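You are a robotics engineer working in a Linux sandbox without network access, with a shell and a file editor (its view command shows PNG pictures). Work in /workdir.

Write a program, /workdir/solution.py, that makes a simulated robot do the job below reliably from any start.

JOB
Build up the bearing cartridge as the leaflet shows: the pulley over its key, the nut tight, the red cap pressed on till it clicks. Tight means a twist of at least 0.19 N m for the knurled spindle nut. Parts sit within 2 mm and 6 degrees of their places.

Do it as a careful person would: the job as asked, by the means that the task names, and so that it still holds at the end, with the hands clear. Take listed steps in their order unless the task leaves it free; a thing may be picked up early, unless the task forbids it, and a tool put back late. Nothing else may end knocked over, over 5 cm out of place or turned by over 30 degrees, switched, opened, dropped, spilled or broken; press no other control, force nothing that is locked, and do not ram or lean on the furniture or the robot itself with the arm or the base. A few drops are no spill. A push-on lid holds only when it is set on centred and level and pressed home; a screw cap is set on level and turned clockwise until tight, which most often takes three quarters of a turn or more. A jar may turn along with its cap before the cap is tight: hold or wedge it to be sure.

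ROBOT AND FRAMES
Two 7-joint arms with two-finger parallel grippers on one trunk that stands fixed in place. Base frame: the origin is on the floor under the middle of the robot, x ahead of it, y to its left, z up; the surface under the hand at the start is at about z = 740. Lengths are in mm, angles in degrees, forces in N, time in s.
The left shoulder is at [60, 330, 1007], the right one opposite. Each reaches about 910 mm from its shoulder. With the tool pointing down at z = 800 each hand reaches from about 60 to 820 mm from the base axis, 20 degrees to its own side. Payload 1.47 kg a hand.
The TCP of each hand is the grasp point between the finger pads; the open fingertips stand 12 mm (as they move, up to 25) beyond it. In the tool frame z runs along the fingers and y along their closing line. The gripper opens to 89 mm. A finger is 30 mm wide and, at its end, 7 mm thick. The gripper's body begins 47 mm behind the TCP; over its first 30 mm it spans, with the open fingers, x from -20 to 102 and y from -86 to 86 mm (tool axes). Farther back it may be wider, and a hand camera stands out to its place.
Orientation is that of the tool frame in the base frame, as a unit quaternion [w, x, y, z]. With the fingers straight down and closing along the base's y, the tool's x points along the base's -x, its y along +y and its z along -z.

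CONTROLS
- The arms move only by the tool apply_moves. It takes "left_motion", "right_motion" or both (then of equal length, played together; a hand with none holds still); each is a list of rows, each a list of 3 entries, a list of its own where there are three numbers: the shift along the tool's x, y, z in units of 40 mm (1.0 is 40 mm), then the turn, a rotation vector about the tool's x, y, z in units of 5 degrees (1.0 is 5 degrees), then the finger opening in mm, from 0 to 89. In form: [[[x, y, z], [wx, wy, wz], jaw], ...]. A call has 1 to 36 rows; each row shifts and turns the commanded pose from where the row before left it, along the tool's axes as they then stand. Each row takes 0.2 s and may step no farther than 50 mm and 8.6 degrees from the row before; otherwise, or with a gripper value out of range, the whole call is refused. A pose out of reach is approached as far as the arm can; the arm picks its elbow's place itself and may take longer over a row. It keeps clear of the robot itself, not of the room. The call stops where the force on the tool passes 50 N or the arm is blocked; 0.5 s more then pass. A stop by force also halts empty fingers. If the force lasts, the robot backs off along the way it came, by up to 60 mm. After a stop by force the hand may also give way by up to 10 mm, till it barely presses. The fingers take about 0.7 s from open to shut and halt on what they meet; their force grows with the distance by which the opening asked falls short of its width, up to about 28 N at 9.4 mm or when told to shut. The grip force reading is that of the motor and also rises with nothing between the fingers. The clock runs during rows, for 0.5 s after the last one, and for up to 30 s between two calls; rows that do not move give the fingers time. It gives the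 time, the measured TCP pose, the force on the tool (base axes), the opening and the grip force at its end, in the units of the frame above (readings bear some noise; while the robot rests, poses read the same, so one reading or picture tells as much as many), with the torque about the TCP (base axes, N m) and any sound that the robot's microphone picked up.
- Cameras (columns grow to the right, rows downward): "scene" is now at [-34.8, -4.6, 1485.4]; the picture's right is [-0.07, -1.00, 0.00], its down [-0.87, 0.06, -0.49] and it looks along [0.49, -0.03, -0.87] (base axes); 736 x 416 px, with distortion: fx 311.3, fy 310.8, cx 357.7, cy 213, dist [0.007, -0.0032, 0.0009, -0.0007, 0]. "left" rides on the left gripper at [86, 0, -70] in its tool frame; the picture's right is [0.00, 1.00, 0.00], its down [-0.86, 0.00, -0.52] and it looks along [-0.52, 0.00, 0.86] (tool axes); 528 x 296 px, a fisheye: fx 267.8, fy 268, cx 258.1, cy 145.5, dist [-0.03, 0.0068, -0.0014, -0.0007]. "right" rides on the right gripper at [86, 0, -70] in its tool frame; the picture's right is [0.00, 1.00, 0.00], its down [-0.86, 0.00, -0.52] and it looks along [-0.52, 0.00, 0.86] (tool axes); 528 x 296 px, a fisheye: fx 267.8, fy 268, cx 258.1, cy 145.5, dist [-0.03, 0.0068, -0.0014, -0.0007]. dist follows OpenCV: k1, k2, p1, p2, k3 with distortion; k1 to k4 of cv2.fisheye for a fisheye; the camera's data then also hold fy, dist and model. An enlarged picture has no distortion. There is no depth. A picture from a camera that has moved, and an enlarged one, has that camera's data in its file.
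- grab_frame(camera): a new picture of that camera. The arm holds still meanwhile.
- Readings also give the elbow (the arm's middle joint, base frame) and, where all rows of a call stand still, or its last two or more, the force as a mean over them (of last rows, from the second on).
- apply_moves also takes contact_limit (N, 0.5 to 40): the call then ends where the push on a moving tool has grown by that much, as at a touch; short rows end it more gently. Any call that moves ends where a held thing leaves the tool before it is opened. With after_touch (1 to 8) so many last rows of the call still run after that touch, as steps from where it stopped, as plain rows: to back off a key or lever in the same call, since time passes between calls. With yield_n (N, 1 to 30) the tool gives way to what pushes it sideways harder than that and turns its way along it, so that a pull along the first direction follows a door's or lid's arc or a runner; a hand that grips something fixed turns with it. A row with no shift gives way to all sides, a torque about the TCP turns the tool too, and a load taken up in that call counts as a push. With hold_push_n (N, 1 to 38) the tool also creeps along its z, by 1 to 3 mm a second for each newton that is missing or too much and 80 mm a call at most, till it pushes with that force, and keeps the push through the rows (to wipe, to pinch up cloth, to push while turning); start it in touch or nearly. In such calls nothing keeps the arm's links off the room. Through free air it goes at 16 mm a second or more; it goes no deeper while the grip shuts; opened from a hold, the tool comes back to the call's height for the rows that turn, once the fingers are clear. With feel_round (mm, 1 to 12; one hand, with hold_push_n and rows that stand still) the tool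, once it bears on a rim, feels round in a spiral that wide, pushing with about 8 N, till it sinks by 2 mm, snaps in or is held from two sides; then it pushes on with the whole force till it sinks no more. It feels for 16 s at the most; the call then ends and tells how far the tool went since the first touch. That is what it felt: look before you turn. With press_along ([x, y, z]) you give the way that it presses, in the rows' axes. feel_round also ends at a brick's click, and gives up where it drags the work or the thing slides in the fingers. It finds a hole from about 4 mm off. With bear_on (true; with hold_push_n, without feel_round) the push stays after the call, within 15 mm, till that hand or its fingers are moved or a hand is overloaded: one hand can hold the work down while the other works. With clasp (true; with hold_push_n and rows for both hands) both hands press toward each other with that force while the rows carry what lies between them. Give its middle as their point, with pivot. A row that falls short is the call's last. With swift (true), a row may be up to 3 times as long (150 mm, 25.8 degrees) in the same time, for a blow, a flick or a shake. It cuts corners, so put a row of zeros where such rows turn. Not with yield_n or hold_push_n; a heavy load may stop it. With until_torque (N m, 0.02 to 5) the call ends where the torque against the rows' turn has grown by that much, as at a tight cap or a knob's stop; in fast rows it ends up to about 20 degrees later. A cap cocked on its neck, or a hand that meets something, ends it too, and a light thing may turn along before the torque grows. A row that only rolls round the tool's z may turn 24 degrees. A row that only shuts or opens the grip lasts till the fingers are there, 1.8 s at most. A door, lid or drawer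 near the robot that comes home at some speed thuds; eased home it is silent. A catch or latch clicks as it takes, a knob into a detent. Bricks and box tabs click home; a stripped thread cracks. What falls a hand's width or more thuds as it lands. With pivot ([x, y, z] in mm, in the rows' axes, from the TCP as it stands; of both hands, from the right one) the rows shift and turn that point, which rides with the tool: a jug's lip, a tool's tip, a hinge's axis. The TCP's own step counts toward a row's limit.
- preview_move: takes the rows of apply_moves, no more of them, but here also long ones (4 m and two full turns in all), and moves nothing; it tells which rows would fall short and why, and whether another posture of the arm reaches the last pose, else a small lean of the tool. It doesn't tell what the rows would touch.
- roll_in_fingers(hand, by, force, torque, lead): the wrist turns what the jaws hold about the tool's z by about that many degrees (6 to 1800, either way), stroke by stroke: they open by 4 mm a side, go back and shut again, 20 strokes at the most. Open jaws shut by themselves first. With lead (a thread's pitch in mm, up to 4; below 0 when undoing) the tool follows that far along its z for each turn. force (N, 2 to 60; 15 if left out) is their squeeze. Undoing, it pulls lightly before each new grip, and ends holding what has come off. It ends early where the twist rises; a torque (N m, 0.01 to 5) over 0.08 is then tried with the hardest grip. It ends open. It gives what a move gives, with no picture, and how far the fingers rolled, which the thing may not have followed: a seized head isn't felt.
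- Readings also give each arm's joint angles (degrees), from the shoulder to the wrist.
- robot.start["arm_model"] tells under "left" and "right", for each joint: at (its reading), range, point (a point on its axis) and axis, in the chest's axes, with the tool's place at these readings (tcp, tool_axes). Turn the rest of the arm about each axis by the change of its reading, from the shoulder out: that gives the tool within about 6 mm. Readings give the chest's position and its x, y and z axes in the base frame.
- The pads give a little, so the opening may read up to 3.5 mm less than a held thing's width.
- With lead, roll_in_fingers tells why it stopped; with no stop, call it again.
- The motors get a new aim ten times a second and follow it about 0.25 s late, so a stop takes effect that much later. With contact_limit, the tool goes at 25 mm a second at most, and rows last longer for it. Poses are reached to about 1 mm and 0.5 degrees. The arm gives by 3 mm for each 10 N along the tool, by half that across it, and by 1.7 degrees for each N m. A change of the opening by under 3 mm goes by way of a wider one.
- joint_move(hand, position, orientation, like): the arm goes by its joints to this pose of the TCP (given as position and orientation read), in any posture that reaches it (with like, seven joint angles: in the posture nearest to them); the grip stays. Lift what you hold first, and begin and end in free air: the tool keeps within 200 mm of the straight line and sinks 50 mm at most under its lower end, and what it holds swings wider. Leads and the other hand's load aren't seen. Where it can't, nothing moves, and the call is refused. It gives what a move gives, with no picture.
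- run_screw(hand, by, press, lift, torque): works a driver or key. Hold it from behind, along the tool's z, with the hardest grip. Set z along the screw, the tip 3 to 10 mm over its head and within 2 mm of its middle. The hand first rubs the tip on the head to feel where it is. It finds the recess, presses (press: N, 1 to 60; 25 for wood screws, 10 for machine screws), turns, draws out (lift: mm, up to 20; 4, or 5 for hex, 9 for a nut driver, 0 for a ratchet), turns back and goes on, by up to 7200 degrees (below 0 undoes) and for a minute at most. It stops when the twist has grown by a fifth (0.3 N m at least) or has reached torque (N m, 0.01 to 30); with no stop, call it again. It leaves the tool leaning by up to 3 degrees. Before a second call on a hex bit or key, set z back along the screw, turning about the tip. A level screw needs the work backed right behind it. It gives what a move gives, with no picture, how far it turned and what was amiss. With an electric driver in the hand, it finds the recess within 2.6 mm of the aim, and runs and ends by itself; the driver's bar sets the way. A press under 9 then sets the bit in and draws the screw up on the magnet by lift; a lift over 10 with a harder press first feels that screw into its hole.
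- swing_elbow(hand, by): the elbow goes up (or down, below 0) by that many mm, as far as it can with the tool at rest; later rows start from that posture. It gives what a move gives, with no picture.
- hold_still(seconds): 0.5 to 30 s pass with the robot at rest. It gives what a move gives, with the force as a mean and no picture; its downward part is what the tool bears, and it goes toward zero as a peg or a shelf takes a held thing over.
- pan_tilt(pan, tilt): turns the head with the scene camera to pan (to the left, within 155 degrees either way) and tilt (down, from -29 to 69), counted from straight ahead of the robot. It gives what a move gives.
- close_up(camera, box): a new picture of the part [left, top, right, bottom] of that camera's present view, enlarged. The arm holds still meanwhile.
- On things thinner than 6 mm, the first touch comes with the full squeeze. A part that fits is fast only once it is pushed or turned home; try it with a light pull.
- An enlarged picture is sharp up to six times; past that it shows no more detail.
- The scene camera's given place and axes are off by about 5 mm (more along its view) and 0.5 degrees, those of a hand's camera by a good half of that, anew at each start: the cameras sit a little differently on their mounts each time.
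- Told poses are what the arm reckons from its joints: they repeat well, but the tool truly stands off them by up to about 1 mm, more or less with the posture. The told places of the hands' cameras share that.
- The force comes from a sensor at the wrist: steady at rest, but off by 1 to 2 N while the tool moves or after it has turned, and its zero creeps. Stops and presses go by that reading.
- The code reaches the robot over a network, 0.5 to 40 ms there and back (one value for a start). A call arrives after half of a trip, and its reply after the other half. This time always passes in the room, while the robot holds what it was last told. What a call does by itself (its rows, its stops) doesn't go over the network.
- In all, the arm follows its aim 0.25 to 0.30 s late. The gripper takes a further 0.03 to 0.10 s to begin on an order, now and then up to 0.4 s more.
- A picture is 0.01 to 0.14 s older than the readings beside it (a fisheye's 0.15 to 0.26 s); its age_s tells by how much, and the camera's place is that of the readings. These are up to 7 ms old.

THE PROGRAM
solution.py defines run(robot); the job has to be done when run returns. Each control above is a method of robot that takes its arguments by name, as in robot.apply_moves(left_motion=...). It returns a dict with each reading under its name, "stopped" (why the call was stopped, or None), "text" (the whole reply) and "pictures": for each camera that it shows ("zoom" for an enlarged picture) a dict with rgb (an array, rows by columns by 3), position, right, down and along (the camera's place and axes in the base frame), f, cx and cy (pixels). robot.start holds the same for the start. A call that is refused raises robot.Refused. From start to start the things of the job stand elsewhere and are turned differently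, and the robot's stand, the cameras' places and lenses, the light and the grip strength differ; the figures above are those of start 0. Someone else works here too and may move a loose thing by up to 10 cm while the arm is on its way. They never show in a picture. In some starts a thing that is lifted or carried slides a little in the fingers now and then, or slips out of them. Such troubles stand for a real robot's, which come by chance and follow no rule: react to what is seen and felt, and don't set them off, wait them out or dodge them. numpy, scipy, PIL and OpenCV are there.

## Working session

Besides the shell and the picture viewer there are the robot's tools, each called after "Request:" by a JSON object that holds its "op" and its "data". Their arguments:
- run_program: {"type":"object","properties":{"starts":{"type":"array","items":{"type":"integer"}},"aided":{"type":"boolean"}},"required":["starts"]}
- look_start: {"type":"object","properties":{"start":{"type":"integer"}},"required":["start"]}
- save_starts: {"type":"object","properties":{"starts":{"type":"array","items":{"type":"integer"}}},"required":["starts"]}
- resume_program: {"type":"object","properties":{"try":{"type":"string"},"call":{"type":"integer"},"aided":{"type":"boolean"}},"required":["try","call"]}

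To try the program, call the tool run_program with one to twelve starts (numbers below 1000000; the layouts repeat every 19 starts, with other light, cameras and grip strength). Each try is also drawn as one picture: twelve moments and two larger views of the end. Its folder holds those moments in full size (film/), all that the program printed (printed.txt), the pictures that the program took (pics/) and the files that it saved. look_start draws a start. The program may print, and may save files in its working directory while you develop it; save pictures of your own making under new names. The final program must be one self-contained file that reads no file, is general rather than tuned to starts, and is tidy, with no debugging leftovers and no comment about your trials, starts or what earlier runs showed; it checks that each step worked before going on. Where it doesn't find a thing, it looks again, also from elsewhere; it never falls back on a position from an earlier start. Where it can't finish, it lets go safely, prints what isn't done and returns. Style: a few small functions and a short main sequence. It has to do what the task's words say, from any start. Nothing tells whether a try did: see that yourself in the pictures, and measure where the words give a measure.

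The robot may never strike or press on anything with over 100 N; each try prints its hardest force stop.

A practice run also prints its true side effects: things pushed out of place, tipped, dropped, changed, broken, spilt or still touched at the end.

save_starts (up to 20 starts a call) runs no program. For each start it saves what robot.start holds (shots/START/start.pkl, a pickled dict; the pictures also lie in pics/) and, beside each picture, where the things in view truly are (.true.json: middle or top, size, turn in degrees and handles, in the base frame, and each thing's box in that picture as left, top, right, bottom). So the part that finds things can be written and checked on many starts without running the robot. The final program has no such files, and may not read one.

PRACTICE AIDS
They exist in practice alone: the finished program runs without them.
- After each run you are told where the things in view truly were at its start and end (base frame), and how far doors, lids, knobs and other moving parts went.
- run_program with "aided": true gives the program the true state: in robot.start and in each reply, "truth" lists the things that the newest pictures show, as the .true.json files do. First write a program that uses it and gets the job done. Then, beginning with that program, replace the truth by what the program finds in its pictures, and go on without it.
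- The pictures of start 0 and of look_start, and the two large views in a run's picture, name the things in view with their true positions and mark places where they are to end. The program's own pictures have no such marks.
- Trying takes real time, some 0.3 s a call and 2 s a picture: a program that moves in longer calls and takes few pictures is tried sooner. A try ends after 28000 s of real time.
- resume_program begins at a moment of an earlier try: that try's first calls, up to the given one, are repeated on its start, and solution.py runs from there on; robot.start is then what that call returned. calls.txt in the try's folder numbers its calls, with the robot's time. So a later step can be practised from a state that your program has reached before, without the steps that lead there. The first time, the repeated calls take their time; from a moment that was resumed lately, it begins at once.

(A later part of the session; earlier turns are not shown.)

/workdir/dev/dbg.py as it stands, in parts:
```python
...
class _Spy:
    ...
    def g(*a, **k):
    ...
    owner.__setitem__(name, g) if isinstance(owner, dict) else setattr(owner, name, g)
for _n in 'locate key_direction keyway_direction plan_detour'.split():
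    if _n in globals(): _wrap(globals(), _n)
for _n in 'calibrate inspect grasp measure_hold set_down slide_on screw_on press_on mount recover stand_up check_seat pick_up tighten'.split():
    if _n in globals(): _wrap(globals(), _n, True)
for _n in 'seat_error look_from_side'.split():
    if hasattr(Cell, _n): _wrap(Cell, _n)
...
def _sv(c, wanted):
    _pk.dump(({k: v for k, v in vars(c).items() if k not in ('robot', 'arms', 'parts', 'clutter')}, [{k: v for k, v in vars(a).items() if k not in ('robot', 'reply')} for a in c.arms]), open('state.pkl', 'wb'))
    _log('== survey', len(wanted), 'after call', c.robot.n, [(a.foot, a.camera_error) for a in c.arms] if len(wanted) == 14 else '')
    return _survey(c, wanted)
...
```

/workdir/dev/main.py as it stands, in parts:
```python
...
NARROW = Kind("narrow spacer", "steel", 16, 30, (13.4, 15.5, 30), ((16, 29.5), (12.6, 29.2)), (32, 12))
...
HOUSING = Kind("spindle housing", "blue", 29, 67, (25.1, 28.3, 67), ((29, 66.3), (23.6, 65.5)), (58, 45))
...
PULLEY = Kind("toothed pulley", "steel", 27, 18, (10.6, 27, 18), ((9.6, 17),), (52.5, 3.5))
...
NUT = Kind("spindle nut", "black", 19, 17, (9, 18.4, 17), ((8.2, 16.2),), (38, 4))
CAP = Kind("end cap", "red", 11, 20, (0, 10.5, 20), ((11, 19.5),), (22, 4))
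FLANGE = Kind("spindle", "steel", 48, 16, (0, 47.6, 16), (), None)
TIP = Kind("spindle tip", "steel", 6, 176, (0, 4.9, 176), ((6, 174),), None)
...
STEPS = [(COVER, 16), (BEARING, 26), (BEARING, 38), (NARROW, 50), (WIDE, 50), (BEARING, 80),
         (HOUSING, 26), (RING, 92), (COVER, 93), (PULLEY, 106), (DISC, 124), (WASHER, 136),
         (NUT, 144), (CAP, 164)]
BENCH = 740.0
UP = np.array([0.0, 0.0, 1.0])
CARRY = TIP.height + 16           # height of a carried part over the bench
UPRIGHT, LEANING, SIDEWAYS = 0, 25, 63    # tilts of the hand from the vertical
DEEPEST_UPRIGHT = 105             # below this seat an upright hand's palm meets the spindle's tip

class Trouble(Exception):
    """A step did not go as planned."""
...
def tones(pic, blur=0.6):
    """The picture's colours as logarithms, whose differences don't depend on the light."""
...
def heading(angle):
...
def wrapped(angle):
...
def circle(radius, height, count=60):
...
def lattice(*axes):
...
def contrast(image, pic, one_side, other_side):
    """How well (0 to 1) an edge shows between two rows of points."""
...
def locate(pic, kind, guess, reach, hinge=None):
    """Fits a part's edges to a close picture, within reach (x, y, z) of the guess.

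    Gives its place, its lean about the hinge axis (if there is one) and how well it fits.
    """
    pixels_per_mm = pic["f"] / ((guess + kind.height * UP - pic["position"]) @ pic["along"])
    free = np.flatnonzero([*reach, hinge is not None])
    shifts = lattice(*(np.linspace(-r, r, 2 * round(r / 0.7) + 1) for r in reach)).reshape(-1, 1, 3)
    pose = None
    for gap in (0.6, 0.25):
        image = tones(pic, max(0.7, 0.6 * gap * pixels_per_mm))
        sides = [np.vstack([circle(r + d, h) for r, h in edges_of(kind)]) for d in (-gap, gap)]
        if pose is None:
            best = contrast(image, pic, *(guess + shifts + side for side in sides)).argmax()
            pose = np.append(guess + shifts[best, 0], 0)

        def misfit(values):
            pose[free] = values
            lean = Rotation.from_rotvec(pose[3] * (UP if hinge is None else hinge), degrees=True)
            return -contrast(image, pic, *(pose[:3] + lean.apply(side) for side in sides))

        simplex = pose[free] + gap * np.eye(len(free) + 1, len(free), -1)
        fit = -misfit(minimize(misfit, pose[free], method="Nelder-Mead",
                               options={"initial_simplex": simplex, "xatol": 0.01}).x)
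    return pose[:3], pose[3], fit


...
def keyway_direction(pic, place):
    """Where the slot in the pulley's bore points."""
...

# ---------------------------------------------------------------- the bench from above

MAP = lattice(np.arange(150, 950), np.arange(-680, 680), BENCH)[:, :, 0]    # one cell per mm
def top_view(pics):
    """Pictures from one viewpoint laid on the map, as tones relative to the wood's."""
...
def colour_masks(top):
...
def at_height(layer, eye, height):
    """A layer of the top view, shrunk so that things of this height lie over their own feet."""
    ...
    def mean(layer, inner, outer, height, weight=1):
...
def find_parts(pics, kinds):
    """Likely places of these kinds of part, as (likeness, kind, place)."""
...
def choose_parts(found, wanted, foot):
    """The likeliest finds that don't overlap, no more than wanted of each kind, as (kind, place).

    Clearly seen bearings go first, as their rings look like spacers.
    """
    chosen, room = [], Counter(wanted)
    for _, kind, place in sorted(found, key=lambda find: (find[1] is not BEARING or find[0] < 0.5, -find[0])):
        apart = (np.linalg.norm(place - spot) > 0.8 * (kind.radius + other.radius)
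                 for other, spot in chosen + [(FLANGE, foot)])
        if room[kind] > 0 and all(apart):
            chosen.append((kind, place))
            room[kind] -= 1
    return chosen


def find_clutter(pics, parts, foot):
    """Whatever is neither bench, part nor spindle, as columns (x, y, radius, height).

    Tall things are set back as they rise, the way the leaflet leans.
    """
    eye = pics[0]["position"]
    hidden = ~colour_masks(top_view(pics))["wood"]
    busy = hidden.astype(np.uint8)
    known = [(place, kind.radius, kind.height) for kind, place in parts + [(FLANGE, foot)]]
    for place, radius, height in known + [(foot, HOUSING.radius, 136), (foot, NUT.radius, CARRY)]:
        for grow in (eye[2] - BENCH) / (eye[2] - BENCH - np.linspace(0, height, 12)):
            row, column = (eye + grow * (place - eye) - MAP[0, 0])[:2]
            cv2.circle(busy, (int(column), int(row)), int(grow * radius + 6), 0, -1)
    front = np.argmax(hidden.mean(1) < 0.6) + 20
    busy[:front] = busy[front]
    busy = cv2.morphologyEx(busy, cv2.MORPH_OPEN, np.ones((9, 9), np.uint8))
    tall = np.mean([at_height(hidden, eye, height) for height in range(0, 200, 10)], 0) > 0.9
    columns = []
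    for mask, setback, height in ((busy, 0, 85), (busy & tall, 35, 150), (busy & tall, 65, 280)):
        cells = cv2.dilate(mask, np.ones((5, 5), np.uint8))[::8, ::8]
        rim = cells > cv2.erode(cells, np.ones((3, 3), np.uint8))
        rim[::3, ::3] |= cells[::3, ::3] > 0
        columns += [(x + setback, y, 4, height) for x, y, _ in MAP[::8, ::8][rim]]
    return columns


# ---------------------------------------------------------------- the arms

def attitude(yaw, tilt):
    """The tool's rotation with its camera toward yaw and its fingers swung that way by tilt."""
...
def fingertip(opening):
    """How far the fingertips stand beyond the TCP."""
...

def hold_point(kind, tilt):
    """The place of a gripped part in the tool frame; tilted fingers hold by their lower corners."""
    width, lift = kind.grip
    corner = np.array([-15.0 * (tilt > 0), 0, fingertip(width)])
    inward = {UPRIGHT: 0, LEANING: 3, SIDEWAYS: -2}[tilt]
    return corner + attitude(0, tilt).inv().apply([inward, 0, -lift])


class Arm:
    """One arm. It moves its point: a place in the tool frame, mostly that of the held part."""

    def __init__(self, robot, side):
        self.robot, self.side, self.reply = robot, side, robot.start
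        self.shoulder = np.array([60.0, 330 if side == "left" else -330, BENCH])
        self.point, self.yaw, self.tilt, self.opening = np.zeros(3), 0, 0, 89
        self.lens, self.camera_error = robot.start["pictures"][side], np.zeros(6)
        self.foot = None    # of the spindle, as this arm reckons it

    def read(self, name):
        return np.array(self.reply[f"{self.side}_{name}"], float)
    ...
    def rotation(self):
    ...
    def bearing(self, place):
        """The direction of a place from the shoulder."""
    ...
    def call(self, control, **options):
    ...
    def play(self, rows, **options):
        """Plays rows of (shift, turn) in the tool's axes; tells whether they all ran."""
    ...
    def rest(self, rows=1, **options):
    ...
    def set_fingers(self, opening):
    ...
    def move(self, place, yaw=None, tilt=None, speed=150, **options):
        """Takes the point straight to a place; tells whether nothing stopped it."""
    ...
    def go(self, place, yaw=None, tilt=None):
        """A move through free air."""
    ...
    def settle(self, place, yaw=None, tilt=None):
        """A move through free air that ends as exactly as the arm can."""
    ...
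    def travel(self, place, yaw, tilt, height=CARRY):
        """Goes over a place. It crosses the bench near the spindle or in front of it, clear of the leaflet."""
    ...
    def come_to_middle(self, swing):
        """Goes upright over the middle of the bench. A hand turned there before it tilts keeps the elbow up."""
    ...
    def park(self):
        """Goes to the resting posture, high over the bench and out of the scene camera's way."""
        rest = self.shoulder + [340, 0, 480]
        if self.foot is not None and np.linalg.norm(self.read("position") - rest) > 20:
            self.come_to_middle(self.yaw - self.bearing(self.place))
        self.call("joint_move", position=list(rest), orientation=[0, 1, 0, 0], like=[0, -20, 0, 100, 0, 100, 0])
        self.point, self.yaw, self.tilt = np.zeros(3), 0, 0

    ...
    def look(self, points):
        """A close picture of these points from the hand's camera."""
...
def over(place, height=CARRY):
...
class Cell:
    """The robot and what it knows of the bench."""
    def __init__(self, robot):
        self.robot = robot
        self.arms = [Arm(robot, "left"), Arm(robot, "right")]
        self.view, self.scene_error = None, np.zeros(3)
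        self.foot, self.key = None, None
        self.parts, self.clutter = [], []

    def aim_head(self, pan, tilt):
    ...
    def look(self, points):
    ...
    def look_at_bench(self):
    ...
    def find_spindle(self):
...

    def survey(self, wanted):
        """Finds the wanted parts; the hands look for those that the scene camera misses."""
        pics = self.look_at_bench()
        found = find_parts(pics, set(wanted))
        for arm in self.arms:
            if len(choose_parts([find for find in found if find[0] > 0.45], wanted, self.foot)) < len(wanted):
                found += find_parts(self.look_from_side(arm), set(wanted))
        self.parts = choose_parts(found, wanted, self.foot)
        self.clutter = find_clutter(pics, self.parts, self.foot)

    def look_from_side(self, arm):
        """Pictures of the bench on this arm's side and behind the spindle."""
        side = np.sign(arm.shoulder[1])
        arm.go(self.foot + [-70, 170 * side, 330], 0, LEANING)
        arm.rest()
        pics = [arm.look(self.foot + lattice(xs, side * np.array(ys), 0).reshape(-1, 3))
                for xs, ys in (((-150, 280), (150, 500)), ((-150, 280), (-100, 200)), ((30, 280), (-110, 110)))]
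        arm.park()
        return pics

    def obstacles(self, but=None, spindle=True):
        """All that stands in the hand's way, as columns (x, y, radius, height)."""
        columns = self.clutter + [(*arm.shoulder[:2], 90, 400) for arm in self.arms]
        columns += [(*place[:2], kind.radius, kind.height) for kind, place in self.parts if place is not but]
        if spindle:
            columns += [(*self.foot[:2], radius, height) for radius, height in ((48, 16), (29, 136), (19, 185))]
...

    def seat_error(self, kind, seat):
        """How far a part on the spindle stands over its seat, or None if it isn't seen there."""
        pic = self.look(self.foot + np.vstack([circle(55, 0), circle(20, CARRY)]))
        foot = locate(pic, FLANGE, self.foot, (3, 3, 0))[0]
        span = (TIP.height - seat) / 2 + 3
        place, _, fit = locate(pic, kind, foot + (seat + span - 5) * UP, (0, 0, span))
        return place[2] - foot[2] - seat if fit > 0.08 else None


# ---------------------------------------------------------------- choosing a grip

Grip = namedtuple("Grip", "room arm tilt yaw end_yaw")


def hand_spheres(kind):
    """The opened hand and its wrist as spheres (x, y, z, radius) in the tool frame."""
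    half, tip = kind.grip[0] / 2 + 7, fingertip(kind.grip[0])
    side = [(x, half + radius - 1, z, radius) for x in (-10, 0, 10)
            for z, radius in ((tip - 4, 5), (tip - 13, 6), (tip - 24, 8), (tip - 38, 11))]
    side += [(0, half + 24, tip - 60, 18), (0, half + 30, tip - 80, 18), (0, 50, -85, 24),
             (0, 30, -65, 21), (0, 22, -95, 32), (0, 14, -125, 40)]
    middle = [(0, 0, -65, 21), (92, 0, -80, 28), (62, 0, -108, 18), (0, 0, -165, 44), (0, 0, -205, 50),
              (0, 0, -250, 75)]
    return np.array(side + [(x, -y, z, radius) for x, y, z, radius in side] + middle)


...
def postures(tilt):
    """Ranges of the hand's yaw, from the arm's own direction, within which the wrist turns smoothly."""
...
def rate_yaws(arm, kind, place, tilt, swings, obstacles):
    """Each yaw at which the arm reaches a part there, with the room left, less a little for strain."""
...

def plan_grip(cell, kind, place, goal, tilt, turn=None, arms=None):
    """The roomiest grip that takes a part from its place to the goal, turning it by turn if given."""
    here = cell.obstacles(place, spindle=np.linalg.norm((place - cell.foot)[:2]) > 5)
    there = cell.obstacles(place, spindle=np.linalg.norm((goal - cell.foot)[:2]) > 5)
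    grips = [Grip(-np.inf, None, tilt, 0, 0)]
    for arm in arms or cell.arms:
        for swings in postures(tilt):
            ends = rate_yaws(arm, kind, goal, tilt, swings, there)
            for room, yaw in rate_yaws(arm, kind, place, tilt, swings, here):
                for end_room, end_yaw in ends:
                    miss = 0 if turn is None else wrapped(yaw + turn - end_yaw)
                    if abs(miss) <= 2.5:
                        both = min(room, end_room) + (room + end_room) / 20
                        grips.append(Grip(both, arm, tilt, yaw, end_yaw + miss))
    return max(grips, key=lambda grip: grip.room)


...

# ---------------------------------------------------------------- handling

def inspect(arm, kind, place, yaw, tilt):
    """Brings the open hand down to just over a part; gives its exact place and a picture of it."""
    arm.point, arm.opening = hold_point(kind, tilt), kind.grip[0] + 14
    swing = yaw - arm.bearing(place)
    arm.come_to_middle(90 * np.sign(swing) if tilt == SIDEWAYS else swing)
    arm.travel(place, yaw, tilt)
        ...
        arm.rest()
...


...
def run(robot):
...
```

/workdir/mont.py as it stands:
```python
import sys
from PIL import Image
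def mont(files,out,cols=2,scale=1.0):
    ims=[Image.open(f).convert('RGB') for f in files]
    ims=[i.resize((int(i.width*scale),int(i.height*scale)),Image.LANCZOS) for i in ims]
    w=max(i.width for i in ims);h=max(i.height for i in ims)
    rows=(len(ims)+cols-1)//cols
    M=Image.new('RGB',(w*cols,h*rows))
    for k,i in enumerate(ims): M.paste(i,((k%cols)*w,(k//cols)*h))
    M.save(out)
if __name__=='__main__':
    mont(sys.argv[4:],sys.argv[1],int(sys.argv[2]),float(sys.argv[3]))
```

```bash
cd /workdir/dev && cat > ld.py <<'EOF'
import json, glob, numpy as np
from PIL import Image
def load(run):
    """call number -> loader of its picture"""
    files=sorted(glob.glob(f'/workdir/runs/{run}/pics/*.json'),key=lambda f:int(f.split('/')[-1].split('_')[0]))[3:]
    calls=[int(l.split()[0]) for l in open(f'/workdir/runs/{run}/calls.txt') if l.split()[3] in('close_up','grab_frame')]
    return dict(zip(calls,files))
def pic(f):
    d=json.load(open(f)); d={k:(np.array(v) if isinstance(v,list) else v) for k,v in d.items()}
    d['rgb']=np.array(Image.open(f[:-4]+'png').convert('RGB')); return d
EOF
python3 -c "
from ld import *
F=load('011_start8'); print(len(F), F[240], json.load(open(F[240])))
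import subprocess; subprocess.run(['python3','../mont.py','/tmp/m.png','2','1',F[206][:-4]+'png',F[240][:-4]+'png'])"; du -sh ../runs; df -h /workdir | tail -1
```

```text
95 /workdir/runs/011_start8/pics/274_zoom.json {'position': [-27.9, -0.1, 1492.7], 'right': [-0.0016, -1.0, 0.0], 'down': [-0.8193, 0.0013, -0.5734], 'along': [0.5734, -0.0009, -0.8193], 'f': 763.8, 'cx': 16.9, 'cy': 53.9, 'age_s': 0.113}
279M	../runs
/dev/vda        252G  1.7G   80G   3% /
```

View /tmp/m.png

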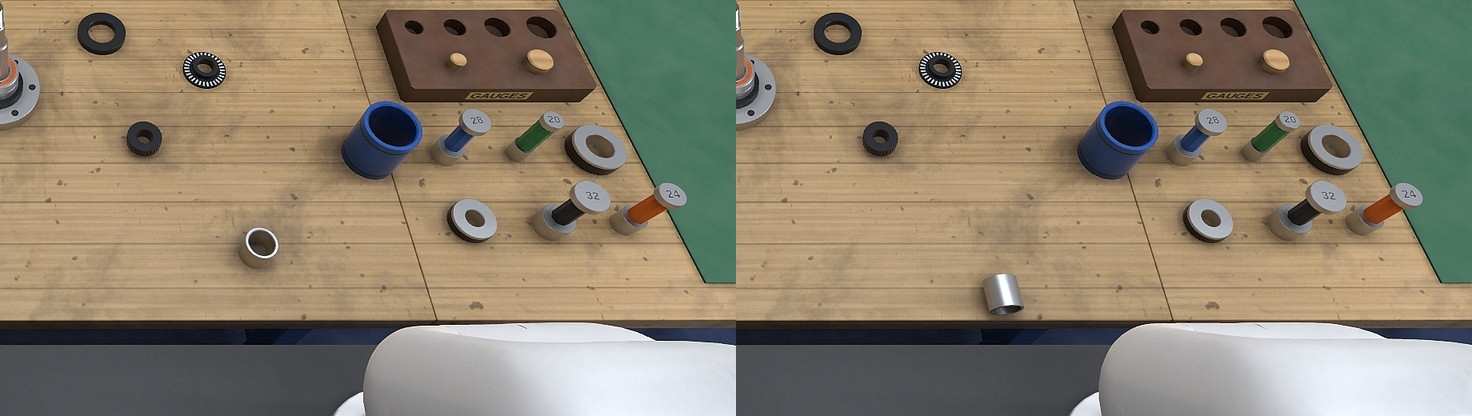

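```bash
cd /workdir/dev && python3 - <<'EOF'
s=open('main.py').read()
def rep(a,b,n=1):
    global s
    assert s.count(a)>=1,a
    s=s.replace(a,b)
def between(a,b,new):
    global s
    i=s.index(a); j=s.index(b,i) if b else len(s); s=s[:i]+new+s[j:]
rep('''    pose = None
    for gap''','''    bounds = (np.append(guess, 0) + np.outer([-1, 1], np.append(reach, 9) + 1)).T[free]
    pose = None
    for gap''')
rep('''method="Nelder-Mead",
''','''method="Nelder-Mead", bounds=bounds,
''')
rep('UPRIGHT, LEANING, SIDEWAYS = 0, 25, 63 ','BACKWARD, UPRIGHT, LEANING, SIDEWAYS = -27, 0, 25, 63 ')
rep('''# ---------------------------------------------------------------- the bench from above
''','''def locate_fallen(pic, kind, guess):
    """Fits a part that lies on its side; gives the spot under its middle, its axis and how well it fits."""
    image = tones(pic, 1.5)
    spots = guess + lattice(np.arange(-18, 18.1, 0.9), np.arange(-18, 18.1, 0.9), 0).reshape(-1, 1, 3)
    sight = guess + kind.radius * UP - pic["position"]

    def outline(direction, grow):
        frame = attitude(direction, 90)
        view = frame.inv().apply(sight)
        rim, half = circle(kind.radius + grow, 0, 32), (kind.height / 2 + grow) * np.sign(view[2]) * UP
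        flank = rim[np.argmin(abs(rim @ view))]
        lines = [side * flank + share * half for side in (-1, 1) for share in np.linspace(-1, 1, 12)]
        bore = circle(max(kind.face[0] - 0.6, 0) - grow, 0, 24) - half
        return spots + kind.radius * UP + frame.apply(np.vstack([rim - half, rim[rim @ view < 0] + half, bore, lines]))

    directions = np.arange(0, 180, 5)
    fits = np.array([contrast(image, pic, outline(d, -0.8), outline(d, 0.8)) for d in directions])
    direction, spot = np.unravel_index(fits.argmax(), fits.shape)
    return spots[spot, 0], directions[direction], fits.max()


# ---------------------------------------------------------------- the bench from above
''')
between('def find_clutter(','# ---------------------------------------------------------------- the arms','''def find_clutter(pics, parts, foot):
    """Whatever is neither bench, upright part nor spindle: a mask, and columns (x, y, radius, height).

    Tall things are set back as they rise, the way the leaflet leans.
    """
    eye = pics[0]["position"]
    covered = ~colour_masks(top_view(pics))["wood"]
    other = covered.astype(np.uint8)
    known = [(place, kind.radius, kind.height) for kind, place in parts + [(FLANGE, foot)]]
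    for place, radius, height in known + [(foot, HOUSING.radius, 136), (foot, NUT.radius, CARRY)]:
        for grow in (eye[2] - BENCH) / (eye[2] - BENCH - np.linspace(0, height, 12)):
            row, column = (eye + grow * (place - eye) - MAP[0, 0])[:2]
            cv2.circle(other, (int(column), int(row)), int(grow * radius + 6), 0, -1)
    busy = cv2.morphologyEx(other, cv2.MORPH_OPEN, np.ones((9, 9), np.uint8))
    front = np.argmax(covered.mean(1) < 0.6) + 10
    busy[:front] = busy[front:front + 80].all(0)
    tall = np.mean([at_height(covered, eye, height) for height in range(0, 200, 10)], 0) > 0.9
    columns = []
    for mask, setback, height in ((busy, 0, 85), (busy & tall, 35, 150), (busy & tall, 65, 280)):
        cells = cv2.dilate(mask, np.ones((5, 5), np.uint8))[::8, ::8]
        rim = cells > cv2.erode(cells, np.ones((3, 3), np.uint8))
        rim[::3, ::3] |= cells[::3, ::3] > 0
        columns += [(x + setback, y, 4, height) for x, y, _ in MAP[::8, ::8][rim]]
    return other, columns


''')
between('def hold_point(','class Arm','''def hold_point(kind, tilt):
    """The place of a gripped part in the tool frame; tilted fingers hold by their lower corners."""
    width, lift = kind.grip
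    corner = np.array([-15.0 * np.sign(tilt), 0, fingertip(width)])
    ahead = {BACKWARD: -3, UPRIGHT: 0, LEANING: 3, SIDEWAYS: -2}[tilt]
    return corner + attitude(0, tilt).inv().apply([ahead, 0, -lift])


''')
rep('''        self.parts, self.clutter = [], []
''','''        self.parts, self.clutter, self.clutter_masks = [], [], []
''')
between('    def survey(','    def look_from_side','''    def survey(self, wanted):
        """Finds the wanted parts; the hands look for those that the scene camera misses."""
        pics = self.look_at_bench()
        found = find_parts(pics, set(wanted))
        for arm in self.arms:
            if len(choose_parts(found, wanted, self.foot)) < len(wanted):
                found += find_parts(self.look_from_side(arm), set(wanted))
        self.parts = choose_parts(found, wanted, self.foot)
        mask, self.clutter = find_clutter(pics, self.parts, self.foot)
        self.clutter_masks = self.clutter_masks[:1] + [mask]

    def find_fallen(self, kind):
        """Looks for a part on its side where something new lies; gives the spot and its axis."""
        new = self.clutter_masks[-1] > cv2.dilate(self.clutter_masks[0], np.ones((5, 5), np.uint8))
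        density = cv2.GaussianBlur(new.astype(np.float32), (0, 0), kind.radius / 2)
        seen = MAP[np.unravel_index(density.argmax(), density.shape)]
        sight = seen - self.view["position"]
        guess = over(seen + sight * kind.radius / sight[2], 0)
        spot, axis, fit = locate_fallen(self.look(seen + circle(kind.radius + 40, 0)), kind, guess)
        if density.max() < 0.3 or fit < 0.2:
            raise Trouble(f"no {kind.name} is to be seen")
        self.clutter = [c for c in self.clutter if np.hypot(*(seen[:2] - c[:2])) > kind.radius + kind.height / 2 + 12]
        return spot, axis

''')
rep('''        if room[kind] > 0 and all(apart):''','''        if score > 0.42 and room[kind] > 0 and all(apart):''')
rep('for _, kind, place in sorted(found','for score, kind, place in sorted(found')
between('    def seat_error(','# ---------------------------------------------------------------- choosing','''    def free_spots(self, kind, place):
        """Spots on the bench with room for a part, the nearest to its place first."""
        spots = self.foot + lattice(np.arange(-170, 71, 40), np.arange(-360, 361, 40), 0).reshape(-1, 3)
        obstacles = self.obstacles(place)
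        gaps = (np.linalg.norm(spots[:, None, :2] - obstacles[:, :2], axis=-1) - obstacles[:, 2]).min(1)
        return sorted(spots[gaps > kind.radius + 25], key=lambda spot: np.linalg.norm(spot - place))

    def find_on_spindle(self, kind, seat):
        """The place of a part on the spindle, at its seat or higher, or None if it isn't there."""
        pic = self.look(self.foot + np.vstack([circle(60, 0), circle(20, CARRY)]))
        foot = locate(pic, FLANGE, self.foot, (8, 8, 0))[0]
        span = (TIP.height - seat) / 2 + 2
        place, _, fit = locate(pic, kind, foot + (seat + span - 4) * UP, (0, 0, span))
        return place if fit > 0.16 else None

    def find_axis(self, arm):
        """The spindle's foot as an arm reckons it in its present posture. The spindle may have slid."""
        pic = arm.look(arm.foot + circle(20, TIP.height))
        foot, _, fit = locate(pic, TIP, arm.foot, (4, 4, 0))
        if fit < 0.25:
            return arm.foot
        slide = foot - arm.foot
        if np.linalg.norm(slide) > 1:
            for owner in (self, *self.arms):
                owner.foot = owner.foot + slide
        return foot


''')
between('Grip = namedtuple','def hand_spheres','''Grip = namedtuple("Grip", "room arm yaw tilt end_yaw end_tilt")
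NO_GRIP = Grip(-np.inf, None, 0, 0, 0, 0)
ENOUGH_ROOM = 6


''')
between('def plan_grip(','# ---------------------------------------------------------------- handling','''def plan_grip(cell, kind, place, goal, tilt, end_tilt=None, allowed=lambda arm, yaw, end_yaw: True):
    """The roomiest of the allowed grips that take a part from its place to the goal."""
    end_tilt = tilt if end_tilt is None else end_tilt
    here, there = (cell.obstacles(place, np.linalg.norm((spot - cell.foot)[:2]) > 20) for spot in (place, goal))
    grips = [NO_GRIP]
    for arm in cell.arms:
        for swings in postures(max(tilt, end_tilt)):
            ends = rate_yaws(arm, kind, goal, end_tilt, swings, there)
            grips += [Grip(min(room, end_room) + (room + end_room) / 20, arm, yaw, tilt, end_yaw, end_tilt)
                      for room, yaw in rate_yaws(arm, kind, place, tilt, swings, here)
                      for end_room, end_yaw in ends if allowed(arm, yaw, end_yaw)]
    return max(grips, key=lambda grip: grip.room)


def plan_detour(cell, kind, place, goal, ways):
    """The best of some ways to move a part to a free spot, from where it can go on to the goal."""
    options = [(-np.inf, NO_GRIP, None)]
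    for spot in cell.free_spots(kind, place):
        onward = plan_grip(cell, kind, spot, goal, tilt_for(goal)).room
        if onward > ENOUGH_ROOM:
            for way in ways:
                grip = plan_grip(cell, kind, place, spot, *way)
                options.append((min(grip.room, onward - 4, 14) - grip.tilt / 40, grip, spot))
        if max(option[0] for option in options) > 12 or len(options) > 60:
            break
    return max(options, key=lambda option: option[0])[1:]


def tilt_for(goal):
    return SIDEWAYS if goal[2] < BENCH + DEEPEST_UPRIGHT else UPRIGHT


''')
rep('DEEPEST_UPRIGHT = 105 ','DEEPEST_UPRIGHT = 100 ')
between('def inspect(',None,'''def approach(grip, kind, place):
    """Brings the open hand from its rest to a place high over a part."""
    if grip.room < -4:
        raise Trouble(f"there is no room to grip the {kind.name}")
    arm = grip.arm
    arm.point, arm.opening = hold_point(kind, grip.tilt), kind.grip[0] + 14
    swing = grip.yaw - arm.bearing(place)
    arm.come_to_middle(90 * np.sign(swing) if grip.tilt == SIDEWAYS else swing)
    arm.travel(place, grip.yaw, grip.tilt)
    return arm


def inspect(arm, kind, place):
    """Lowers the open hand to just over a part; gives its exact place and a picture of it."""
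    for height, reach in ((90, 12), (kind.height - kind.grip[1] + 12, 5)):
        arm.go(place + height * UP)
        arm.rest()
        pic = arm.look(place + circle(kind.radius + reach + 2, kind.height))
        place, _, fit = locate(pic, kind, place, (reach, reach, 0))
        if fit < 0.25:
            raise Trouble(f"the {kind.name} is not where it was seen")
    return place, pic


def check_held(arm, kind):
    if abs(arm.read("width") - kind.grip[0]) > 3:
        raise Trouble(f"the {kind.name} is not well in the fingers")


def grasp(arm, kind, place):
    arm.settle(place + (kind.height - kind.grip[1] + 10) * UP)
    if not arm.move(place, speed=20, contact_limit=5) and arm.place[2] > place[2] + 2:
        raise Trouble(f"the hand met something on its way down to the {kind.name}")
    arm.settle(place)
    arm.set_fingers(kind.grip[0] - 12)
    arm.origin = (place, arm.yaw, arm.tilt)
    check_held(arm, kind)


def let_go(arm):
    arm.set_fingers(min(arm.read("width") + 12, 89))


def set_down(arm, spot, yaw, tilt):
    if np.linalg.norm((arm.place - spot)[:2]) > 3 or arm.place[2] > BENCH + 30:
        arm.travel(spot, yaw, tilt)
        arm.go(over(spot, 30))
    arm.move(over(spot, -6), speed=12, contact_limit=4)
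    let_go(arm)


def stand_up(cell, kind, goal):
    """Grips a fallen part across its axis, and sets it upright with a quarter turn of the hand."""
    place, axis = cell.find_fallen(kind)
    lying = kind._replace(height=2 * kind.radius, grip=(kind.grip[0], max(kind.radius - 12, 1)))

    def along_axis(arm, yaw, end_yaw):
        return abs(wrapped(2 * (yaw - axis))) <= 6

    ways = [(SIDEWAYS, BACKWARD, along_axis), (BACKWARD, SIDEWAYS, along_axis)]
    grip, spot = plan_detour(cell, lying, place, goal, ways)
    if grip.room < 2:
        grip, spot = plan_detour(cell, lying, place, goal, [(tilt, tilt, along_axis) for tilt in (UPRIGHT, LEANING)])
    arm = approach(grip, lying, place)
    grasp(arm, lying, place)
    arm.come_to_middle(np.copysign(90, grip.yaw - arm.bearing(place)))
    if grip.end_tilt != grip.tilt:
        arm.point += attitude(0, grip.tilt).inv().apply(kind.radius * UP)
        arm.point -= attitude(0, grip.end_tilt).inv().apply(kind.height / 2 * UP)
    set_down(arm, spot, grip.end_yaw, grip.end_tilt)


def pick_up(cell, kind, places, goal):
    """Grips the handiest part of this kind, after moving it out of a tight spot if need be."""
    tilt = tilt_for(goal)
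    grip, place = max(((plan_grip(cell, kind, place, goal, tilt), place) for place in places), key=lambda o: o[0].room)
    if grip.room < ENOUGH_ROOM:
        first, spot = plan_detour(cell, kind, place, goal, [(UPRIGHT,), (LEANING,), (SIDEWAYS,)])
        if first.room > grip.room + 3:
            arm = approach(first, kind, place)
            grasp(arm, kind, inspect(arm, kind, place)[0])
            set_down(arm, spot, first.end_yaw, first.end_tilt)
            arm.park()
            place[:] = spot
            grip = plan_grip(cell, kind, place, goal, tilt)
    arm = approach(grip, kind, place)
    exact, pic = inspect(arm, kind, place)
    if kind is PULLEY:
        turn = cell.key - keyway_direction(pic, exact)
        grip = plan_grip(cell, kind, place, goal, tilt,
                         allowed=lambda other, yaw, end_yaw: other is arm and abs(wrapped(yaw + turn - end_yaw)) <= 3)
        arm.travel(exact, grip.yaw, tilt)
        exact, _ = inspect(arm, kind, exact)
    grasp(arm, kind, exact)
    return grip


def line_up(cell, grip, kind):
    """Measures the held part beside the spindle's tip, then holds it just over the tip."""
    arm, yaw = grip.arm, grip.end_yaw
    arm.travel(arm.foot - (kind.radius + 0.6 * kind.height + 25) * heading(yaw), yaw, grip.tilt)
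    arm.rest()
    check_held(arm, kind)
    pic = arm.look(arm.place + circle(kind.radius + 9, kind.height))
    place, lean, fit = locate(pic, kind, arm.place, (6, 6, 6), hinge=arm.rotation.apply([0, 1, 0]))
    if fit < 0.25 or abs(lean) > 9:
        raise Trouble(f"the {kind.name} has slid in the fingers")
    arm.point = arm.rotation.inv().apply(place - arm.read("position"))
    if kind is PULLEY:
        yaw += wrapped(cell.key - keyway_direction(pic, place))
    axis = cell.find_axis(arm)
    arm.go(over(axis), yaw, arm.tilt - lean * (1 if abs(lean) > 3 else 0.5))
    arm.settle(over(axis, TIP.height + 4))
    return axis


def lower(arm, goal, force):
    """Lowers the held part toward the goal till it meets something, giving way to side forces."""
    at_rest = arm.read("wrist_force")
    for _ in range(12):
        give = (arm.read("wrist_force") - at_rest) * 0.3
        height = max(arm.place[2] - 20, goal[2])
        if not arm.move(over(goal + give, height - BENCH), speed=15, contact_limit=force) or height == goal[2]:
            return


def slide_on(arm, kind, goal, slack=1.2):
    """Lowers the held part to within slack of the goal, easing it aside or round wherever it catches."""
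    aim, yaw = goal, arm.yaw
    turns = iter(np.outer(np.arange(2, 17, 2), [1, -1]).flat)
    for attempt in range(1, 16):
        lower(arm, aim - 1.5 * UP, 8)
        check_held(arm, kind)
        if arm.place[2] < goal[2] + slack:
            return
        if kind is PULLEY and arm.place[2] < goal[2] + 20:
            arm.go(arm.place + 2 * UP, yaw + next(turns))
        else:
            aim = goal + 0.65 * np.sqrt(attempt) * heading(137.5 * attempt)
            arm.go(over(aim, arm.place[2] - BENCH + 2.5))
    raise Trouble(f"the {kind.name} catches on the spindle")


def screw_on(arm, kind, goal):
    slide_on(arm, kind, goal, slack=12)
    for _ in range(3):
        reply = arm.call("roll_in_fingers", by=1800, lead=1.5, torque=0.3)
        if reply["stopped"]:
            break
    arm.look(arm.foot + circle(60, 100))
    arm.set_fingers(20)
    arm.play([(np.zeros(3), 0.5 * UP)] * 20, until_torque=0.25)
    arm.look(arm.foot + circle(60, 100))


def press_on(arm, kind, goal):
    slide_on(arm, kind, goal, slack=5)
    arm.move(over(arm.place, goal[2] - BENCH - 14), speed=5, contact_limit=35)


def mount(cell, kind, seat, remaining, stuck):
    """One go at a step; tells whether it got as far as fitting the part."""
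    goal = cell.foot + seat * UP
    cell.survey(remaining + [kind] * (stuck is None))
    places = [place for other, place in cell.parts if other is kind]
    if stuck is not None:
        grip = plan_grip(cell, kind, stuck, goal, tilt_for(goal))
        arm = approach(grip, kind, stuck)
        axis = arm.foot
        grasp(arm, kind, over(axis, stuck[2] - BENCH + 1))
    elif places:
        grip = pick_up(cell, kind, places, goal)
        axis = line_up(cell, grip, kind)
    else:
        stand_up(cell, kind, goal)
        return False
    {NUT: screw_on, CAP: press_on}.get(kind, slide_on)(grip.arm, kind, axis + seat * UP)
    let_go(grip.arm)
    return True


def clear_hands(cell):
    """Parks both arms. A part still held stays on the spindle, or goes back where it was."""
    for arm in cell.arms:
        arm.rest()
        if arm.read("width") > arm.opening + 3:
            if np.linalg.norm((arm.place - arm.foot)[:2]) < 10 and arm.place[2] < BENCH + TIP.height - 5:
                let_go(arm)
            else:
                set_down(arm, *arm.origin)
        arm.park()


def do_step(cell, step):
    """Works at a step till the part is seen on its seat; tells whether it came to that."""
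    kind, seat = STEPS[step]
    place = None
    for _ in range(6):
        try:
            fitted = mount(cell, kind, seat, [later for later, _ in STEPS[step + 1:]], place)
        except Trouble as trouble:
            print(f"Step {step + 1}: {trouble}.")
            fitted = False
        clear_hands(cell)
        place = cell.find_on_spindle(kind, seat)
        if place is not None and place[2] < cell.foot[2] + seat + 3.5 and (fitted or kind not in (NUT, CAP)):
            return True
    return False


def build(cell, first=0):
    for step in range(first, len(STEPS)):
        if not do_step(cell, step):
            print("Not done:", ", ".join(kind.name for kind, _ in STEPS[step:]))
            return
    print("The cartridge is built.")


def run(robot):
    cell = Cell(robot)
    clear_hands(cell)
    cell.find_spindle()
    build(cell)
''')
rep('''        self.foot = None    # of the spindle, as this arm reckons it
''','''        self.foot = None      # of the spindle, as this arm reckons it
        self.origin = None    # the place, yaw and tilt of the last grip
''')
rep('''        if self.foot is not None and np.linalg.norm(self.read("position") - rest) > 20:
''','''        if self.foot is not None:
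            if np.linalg.norm(self.read("position") - rest) < 20:
                return
''')
open('main.py','w').write(s)
s=open('dbg.py').read()
rep("'calibrate inspect grasp measure_hold set_down slide_on screw_on press_on mount recover stand_up check_seat pick_up tighten'","'calibrate approach grasp line_up set_down slide_on screw_on press_on mount stand_up'")
rep("'seat_error look_from_side'","'find_on_spindle look_from_side find_fallen'")
rep("'locate key_direction","'locate locate_fallen key_direction")
open('dbg.py','w').write(s)
EOF
cat > ../show.sh <<'EOF'
#!/bin/bash
# digest of run logs: show.sh [-v] folders
cd /workdir/runs && python3 - "$@" <<'PY'
import re,sys,glob
V='-v' in sys.argv
nums=lambda l:[[float(x) for x in g.split()] for g in re.findall(r'\[([-\d. e+]*?)\]',l)]
for run in [r for a in sys.argv[1:] if a!='-v' for r in sorted(glob.glob(a))]:
    out=[];cur='';odd=False;started=False;last=''
    L=open(run+'/log.txt').read().splitlines()
    for i,l in enumerate(L):
        if l.startswith('=='): last=l.split()[1]
        if l.startswith('== mount'):
            if odd or V: out.append(cur)
            cur='  '+re.search(r'\( (.*?) \d',l)[1].replace(' spacer','').split()[-1]; odd=False; started=True
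        elif l.startswith('== survey'): cur+='#'+l.split()[5]
        elif l.startswith('== approach'): m=l.split('((')[1].split(); cur+=f' {m[1][0]}{m[3]}/{float(m[0]):.0f}'; odd|=float(m[0])<6
        elif l.startswith(('== set_down','== stand_up')): cur+=' '+last.upper(); odd=True
        elif '> look_from_side' in l: cur+=' SIDE'; odd|=not out
        elif not started: pass
        elif '> locate_fallen' in l: cur+=' fallen'+l.split('->')[1]
        elif '> locate (pic spindle tip' in l:
            a,b=nums(l); f=float(l.split()[-1][:-1]); bad=max(abs(b[0]-a[0]),abs(b[1]-a[1]))>1 or f<.3
            if V or bad: cur+=f' tip({b[0]-a[0]:.1f},{b[1]-a[1]:.1f};{f})'; odd|=bad
        elif '> locate' in l and 'pic spindle [' not in l:
            f=float(l.split()[-1][:-1]); lean=float(l.split()[-2]); a,b=nums(l)[0],nums(l)[-1]
            scene='find_on' in ''.join(L[i+1:i+3]); bad=f<(.2 if scene else .3) or abs(lean)>3 or (last=='line_up' and not scene and max(abs(x-y) for x,y in zip(a,b))>3)
            if V or bad: cur+=f' {"s" if scene else "h" if last=="line_up" else "f"}{f}'+(f'/{lean:.0f}°dz{b[2]-a[2]:.1f}' if lean else ''); odd|=bad
        elif '> find_on_spindle' in l:
            e=None if 'None' in l else round(nums(l)[0][2]-740.2-float(l.split(')')[0].split()[-1]),1); cur+=f' seat{e}'; odd|=e is None or abs(e)>2.5
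        elif l.startswith('!!') and not L[i-1].startswith('!!'): cur+=' !!'+l.split('TROUBLE')[1].split(':')[0]; odd=True
        elif l.startswith('  #'):
            n=l.split()[0]
            if 'STOP' in l: w=l.split('STOP ')[1].split('|')[0].strip()[:30]; odd|=w!='touch' and 'roll' not in l or cur.endswith('T'); cur+=' T' if w=='touch' else f' [{w}{n}]'
            if 'heard' in l: cur+=' <'+l.split('heard')[1][2:22]+n+'>'; odd|='click' not in l
            if 'REFUSED' in l: cur+=l[:200]; odd=True
        elif l.startswith('END'): cur+=' '+l[:13]
    print(run); print('\n'.join([o for o in out if o]+[cur]))
PY
EOF
cat > t12.py <<'EOF'
from main import *; from ld import *
import time
F=load('011_start8'); foot=np.array([440,20,740.])
P0=[pic(F[n]) for n in range(204,208)]; P1=[pic(F[n]) for n in range(238,242)]
W=[k for k,_ in STEPS[3:]]
m=[find_clutter(P,choose_parts(find_parts(P,set(W)),W,foot),foot)[0] for P in (P0,P1)]
new=m[1]>cv2.dilate(m[0],np.ones((5,5),np.uint8)); d=cv2.GaussianBlur(new.astype(np.float32),(0,0),8)
seen=MAP[np.unravel_index(d.argmax(),d.shape)]; print(seen,d.max()); t=time.time()
print(locate_fallen(P1[2],NARROW,seen-[5,-5,0]),time.time()-t)
EOF
python3 t12.py; python3 mk.py; python3 -m pyflakes main.py 2>&1 | head
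```

```text
[ 209. -248.  740.] 0.9344764
(array([ 204. , -237.6,  740. ]), np.int64(5), np.float32(0.37461957)) 0.37224841117858887
python3.13: No module named pyflakes
```

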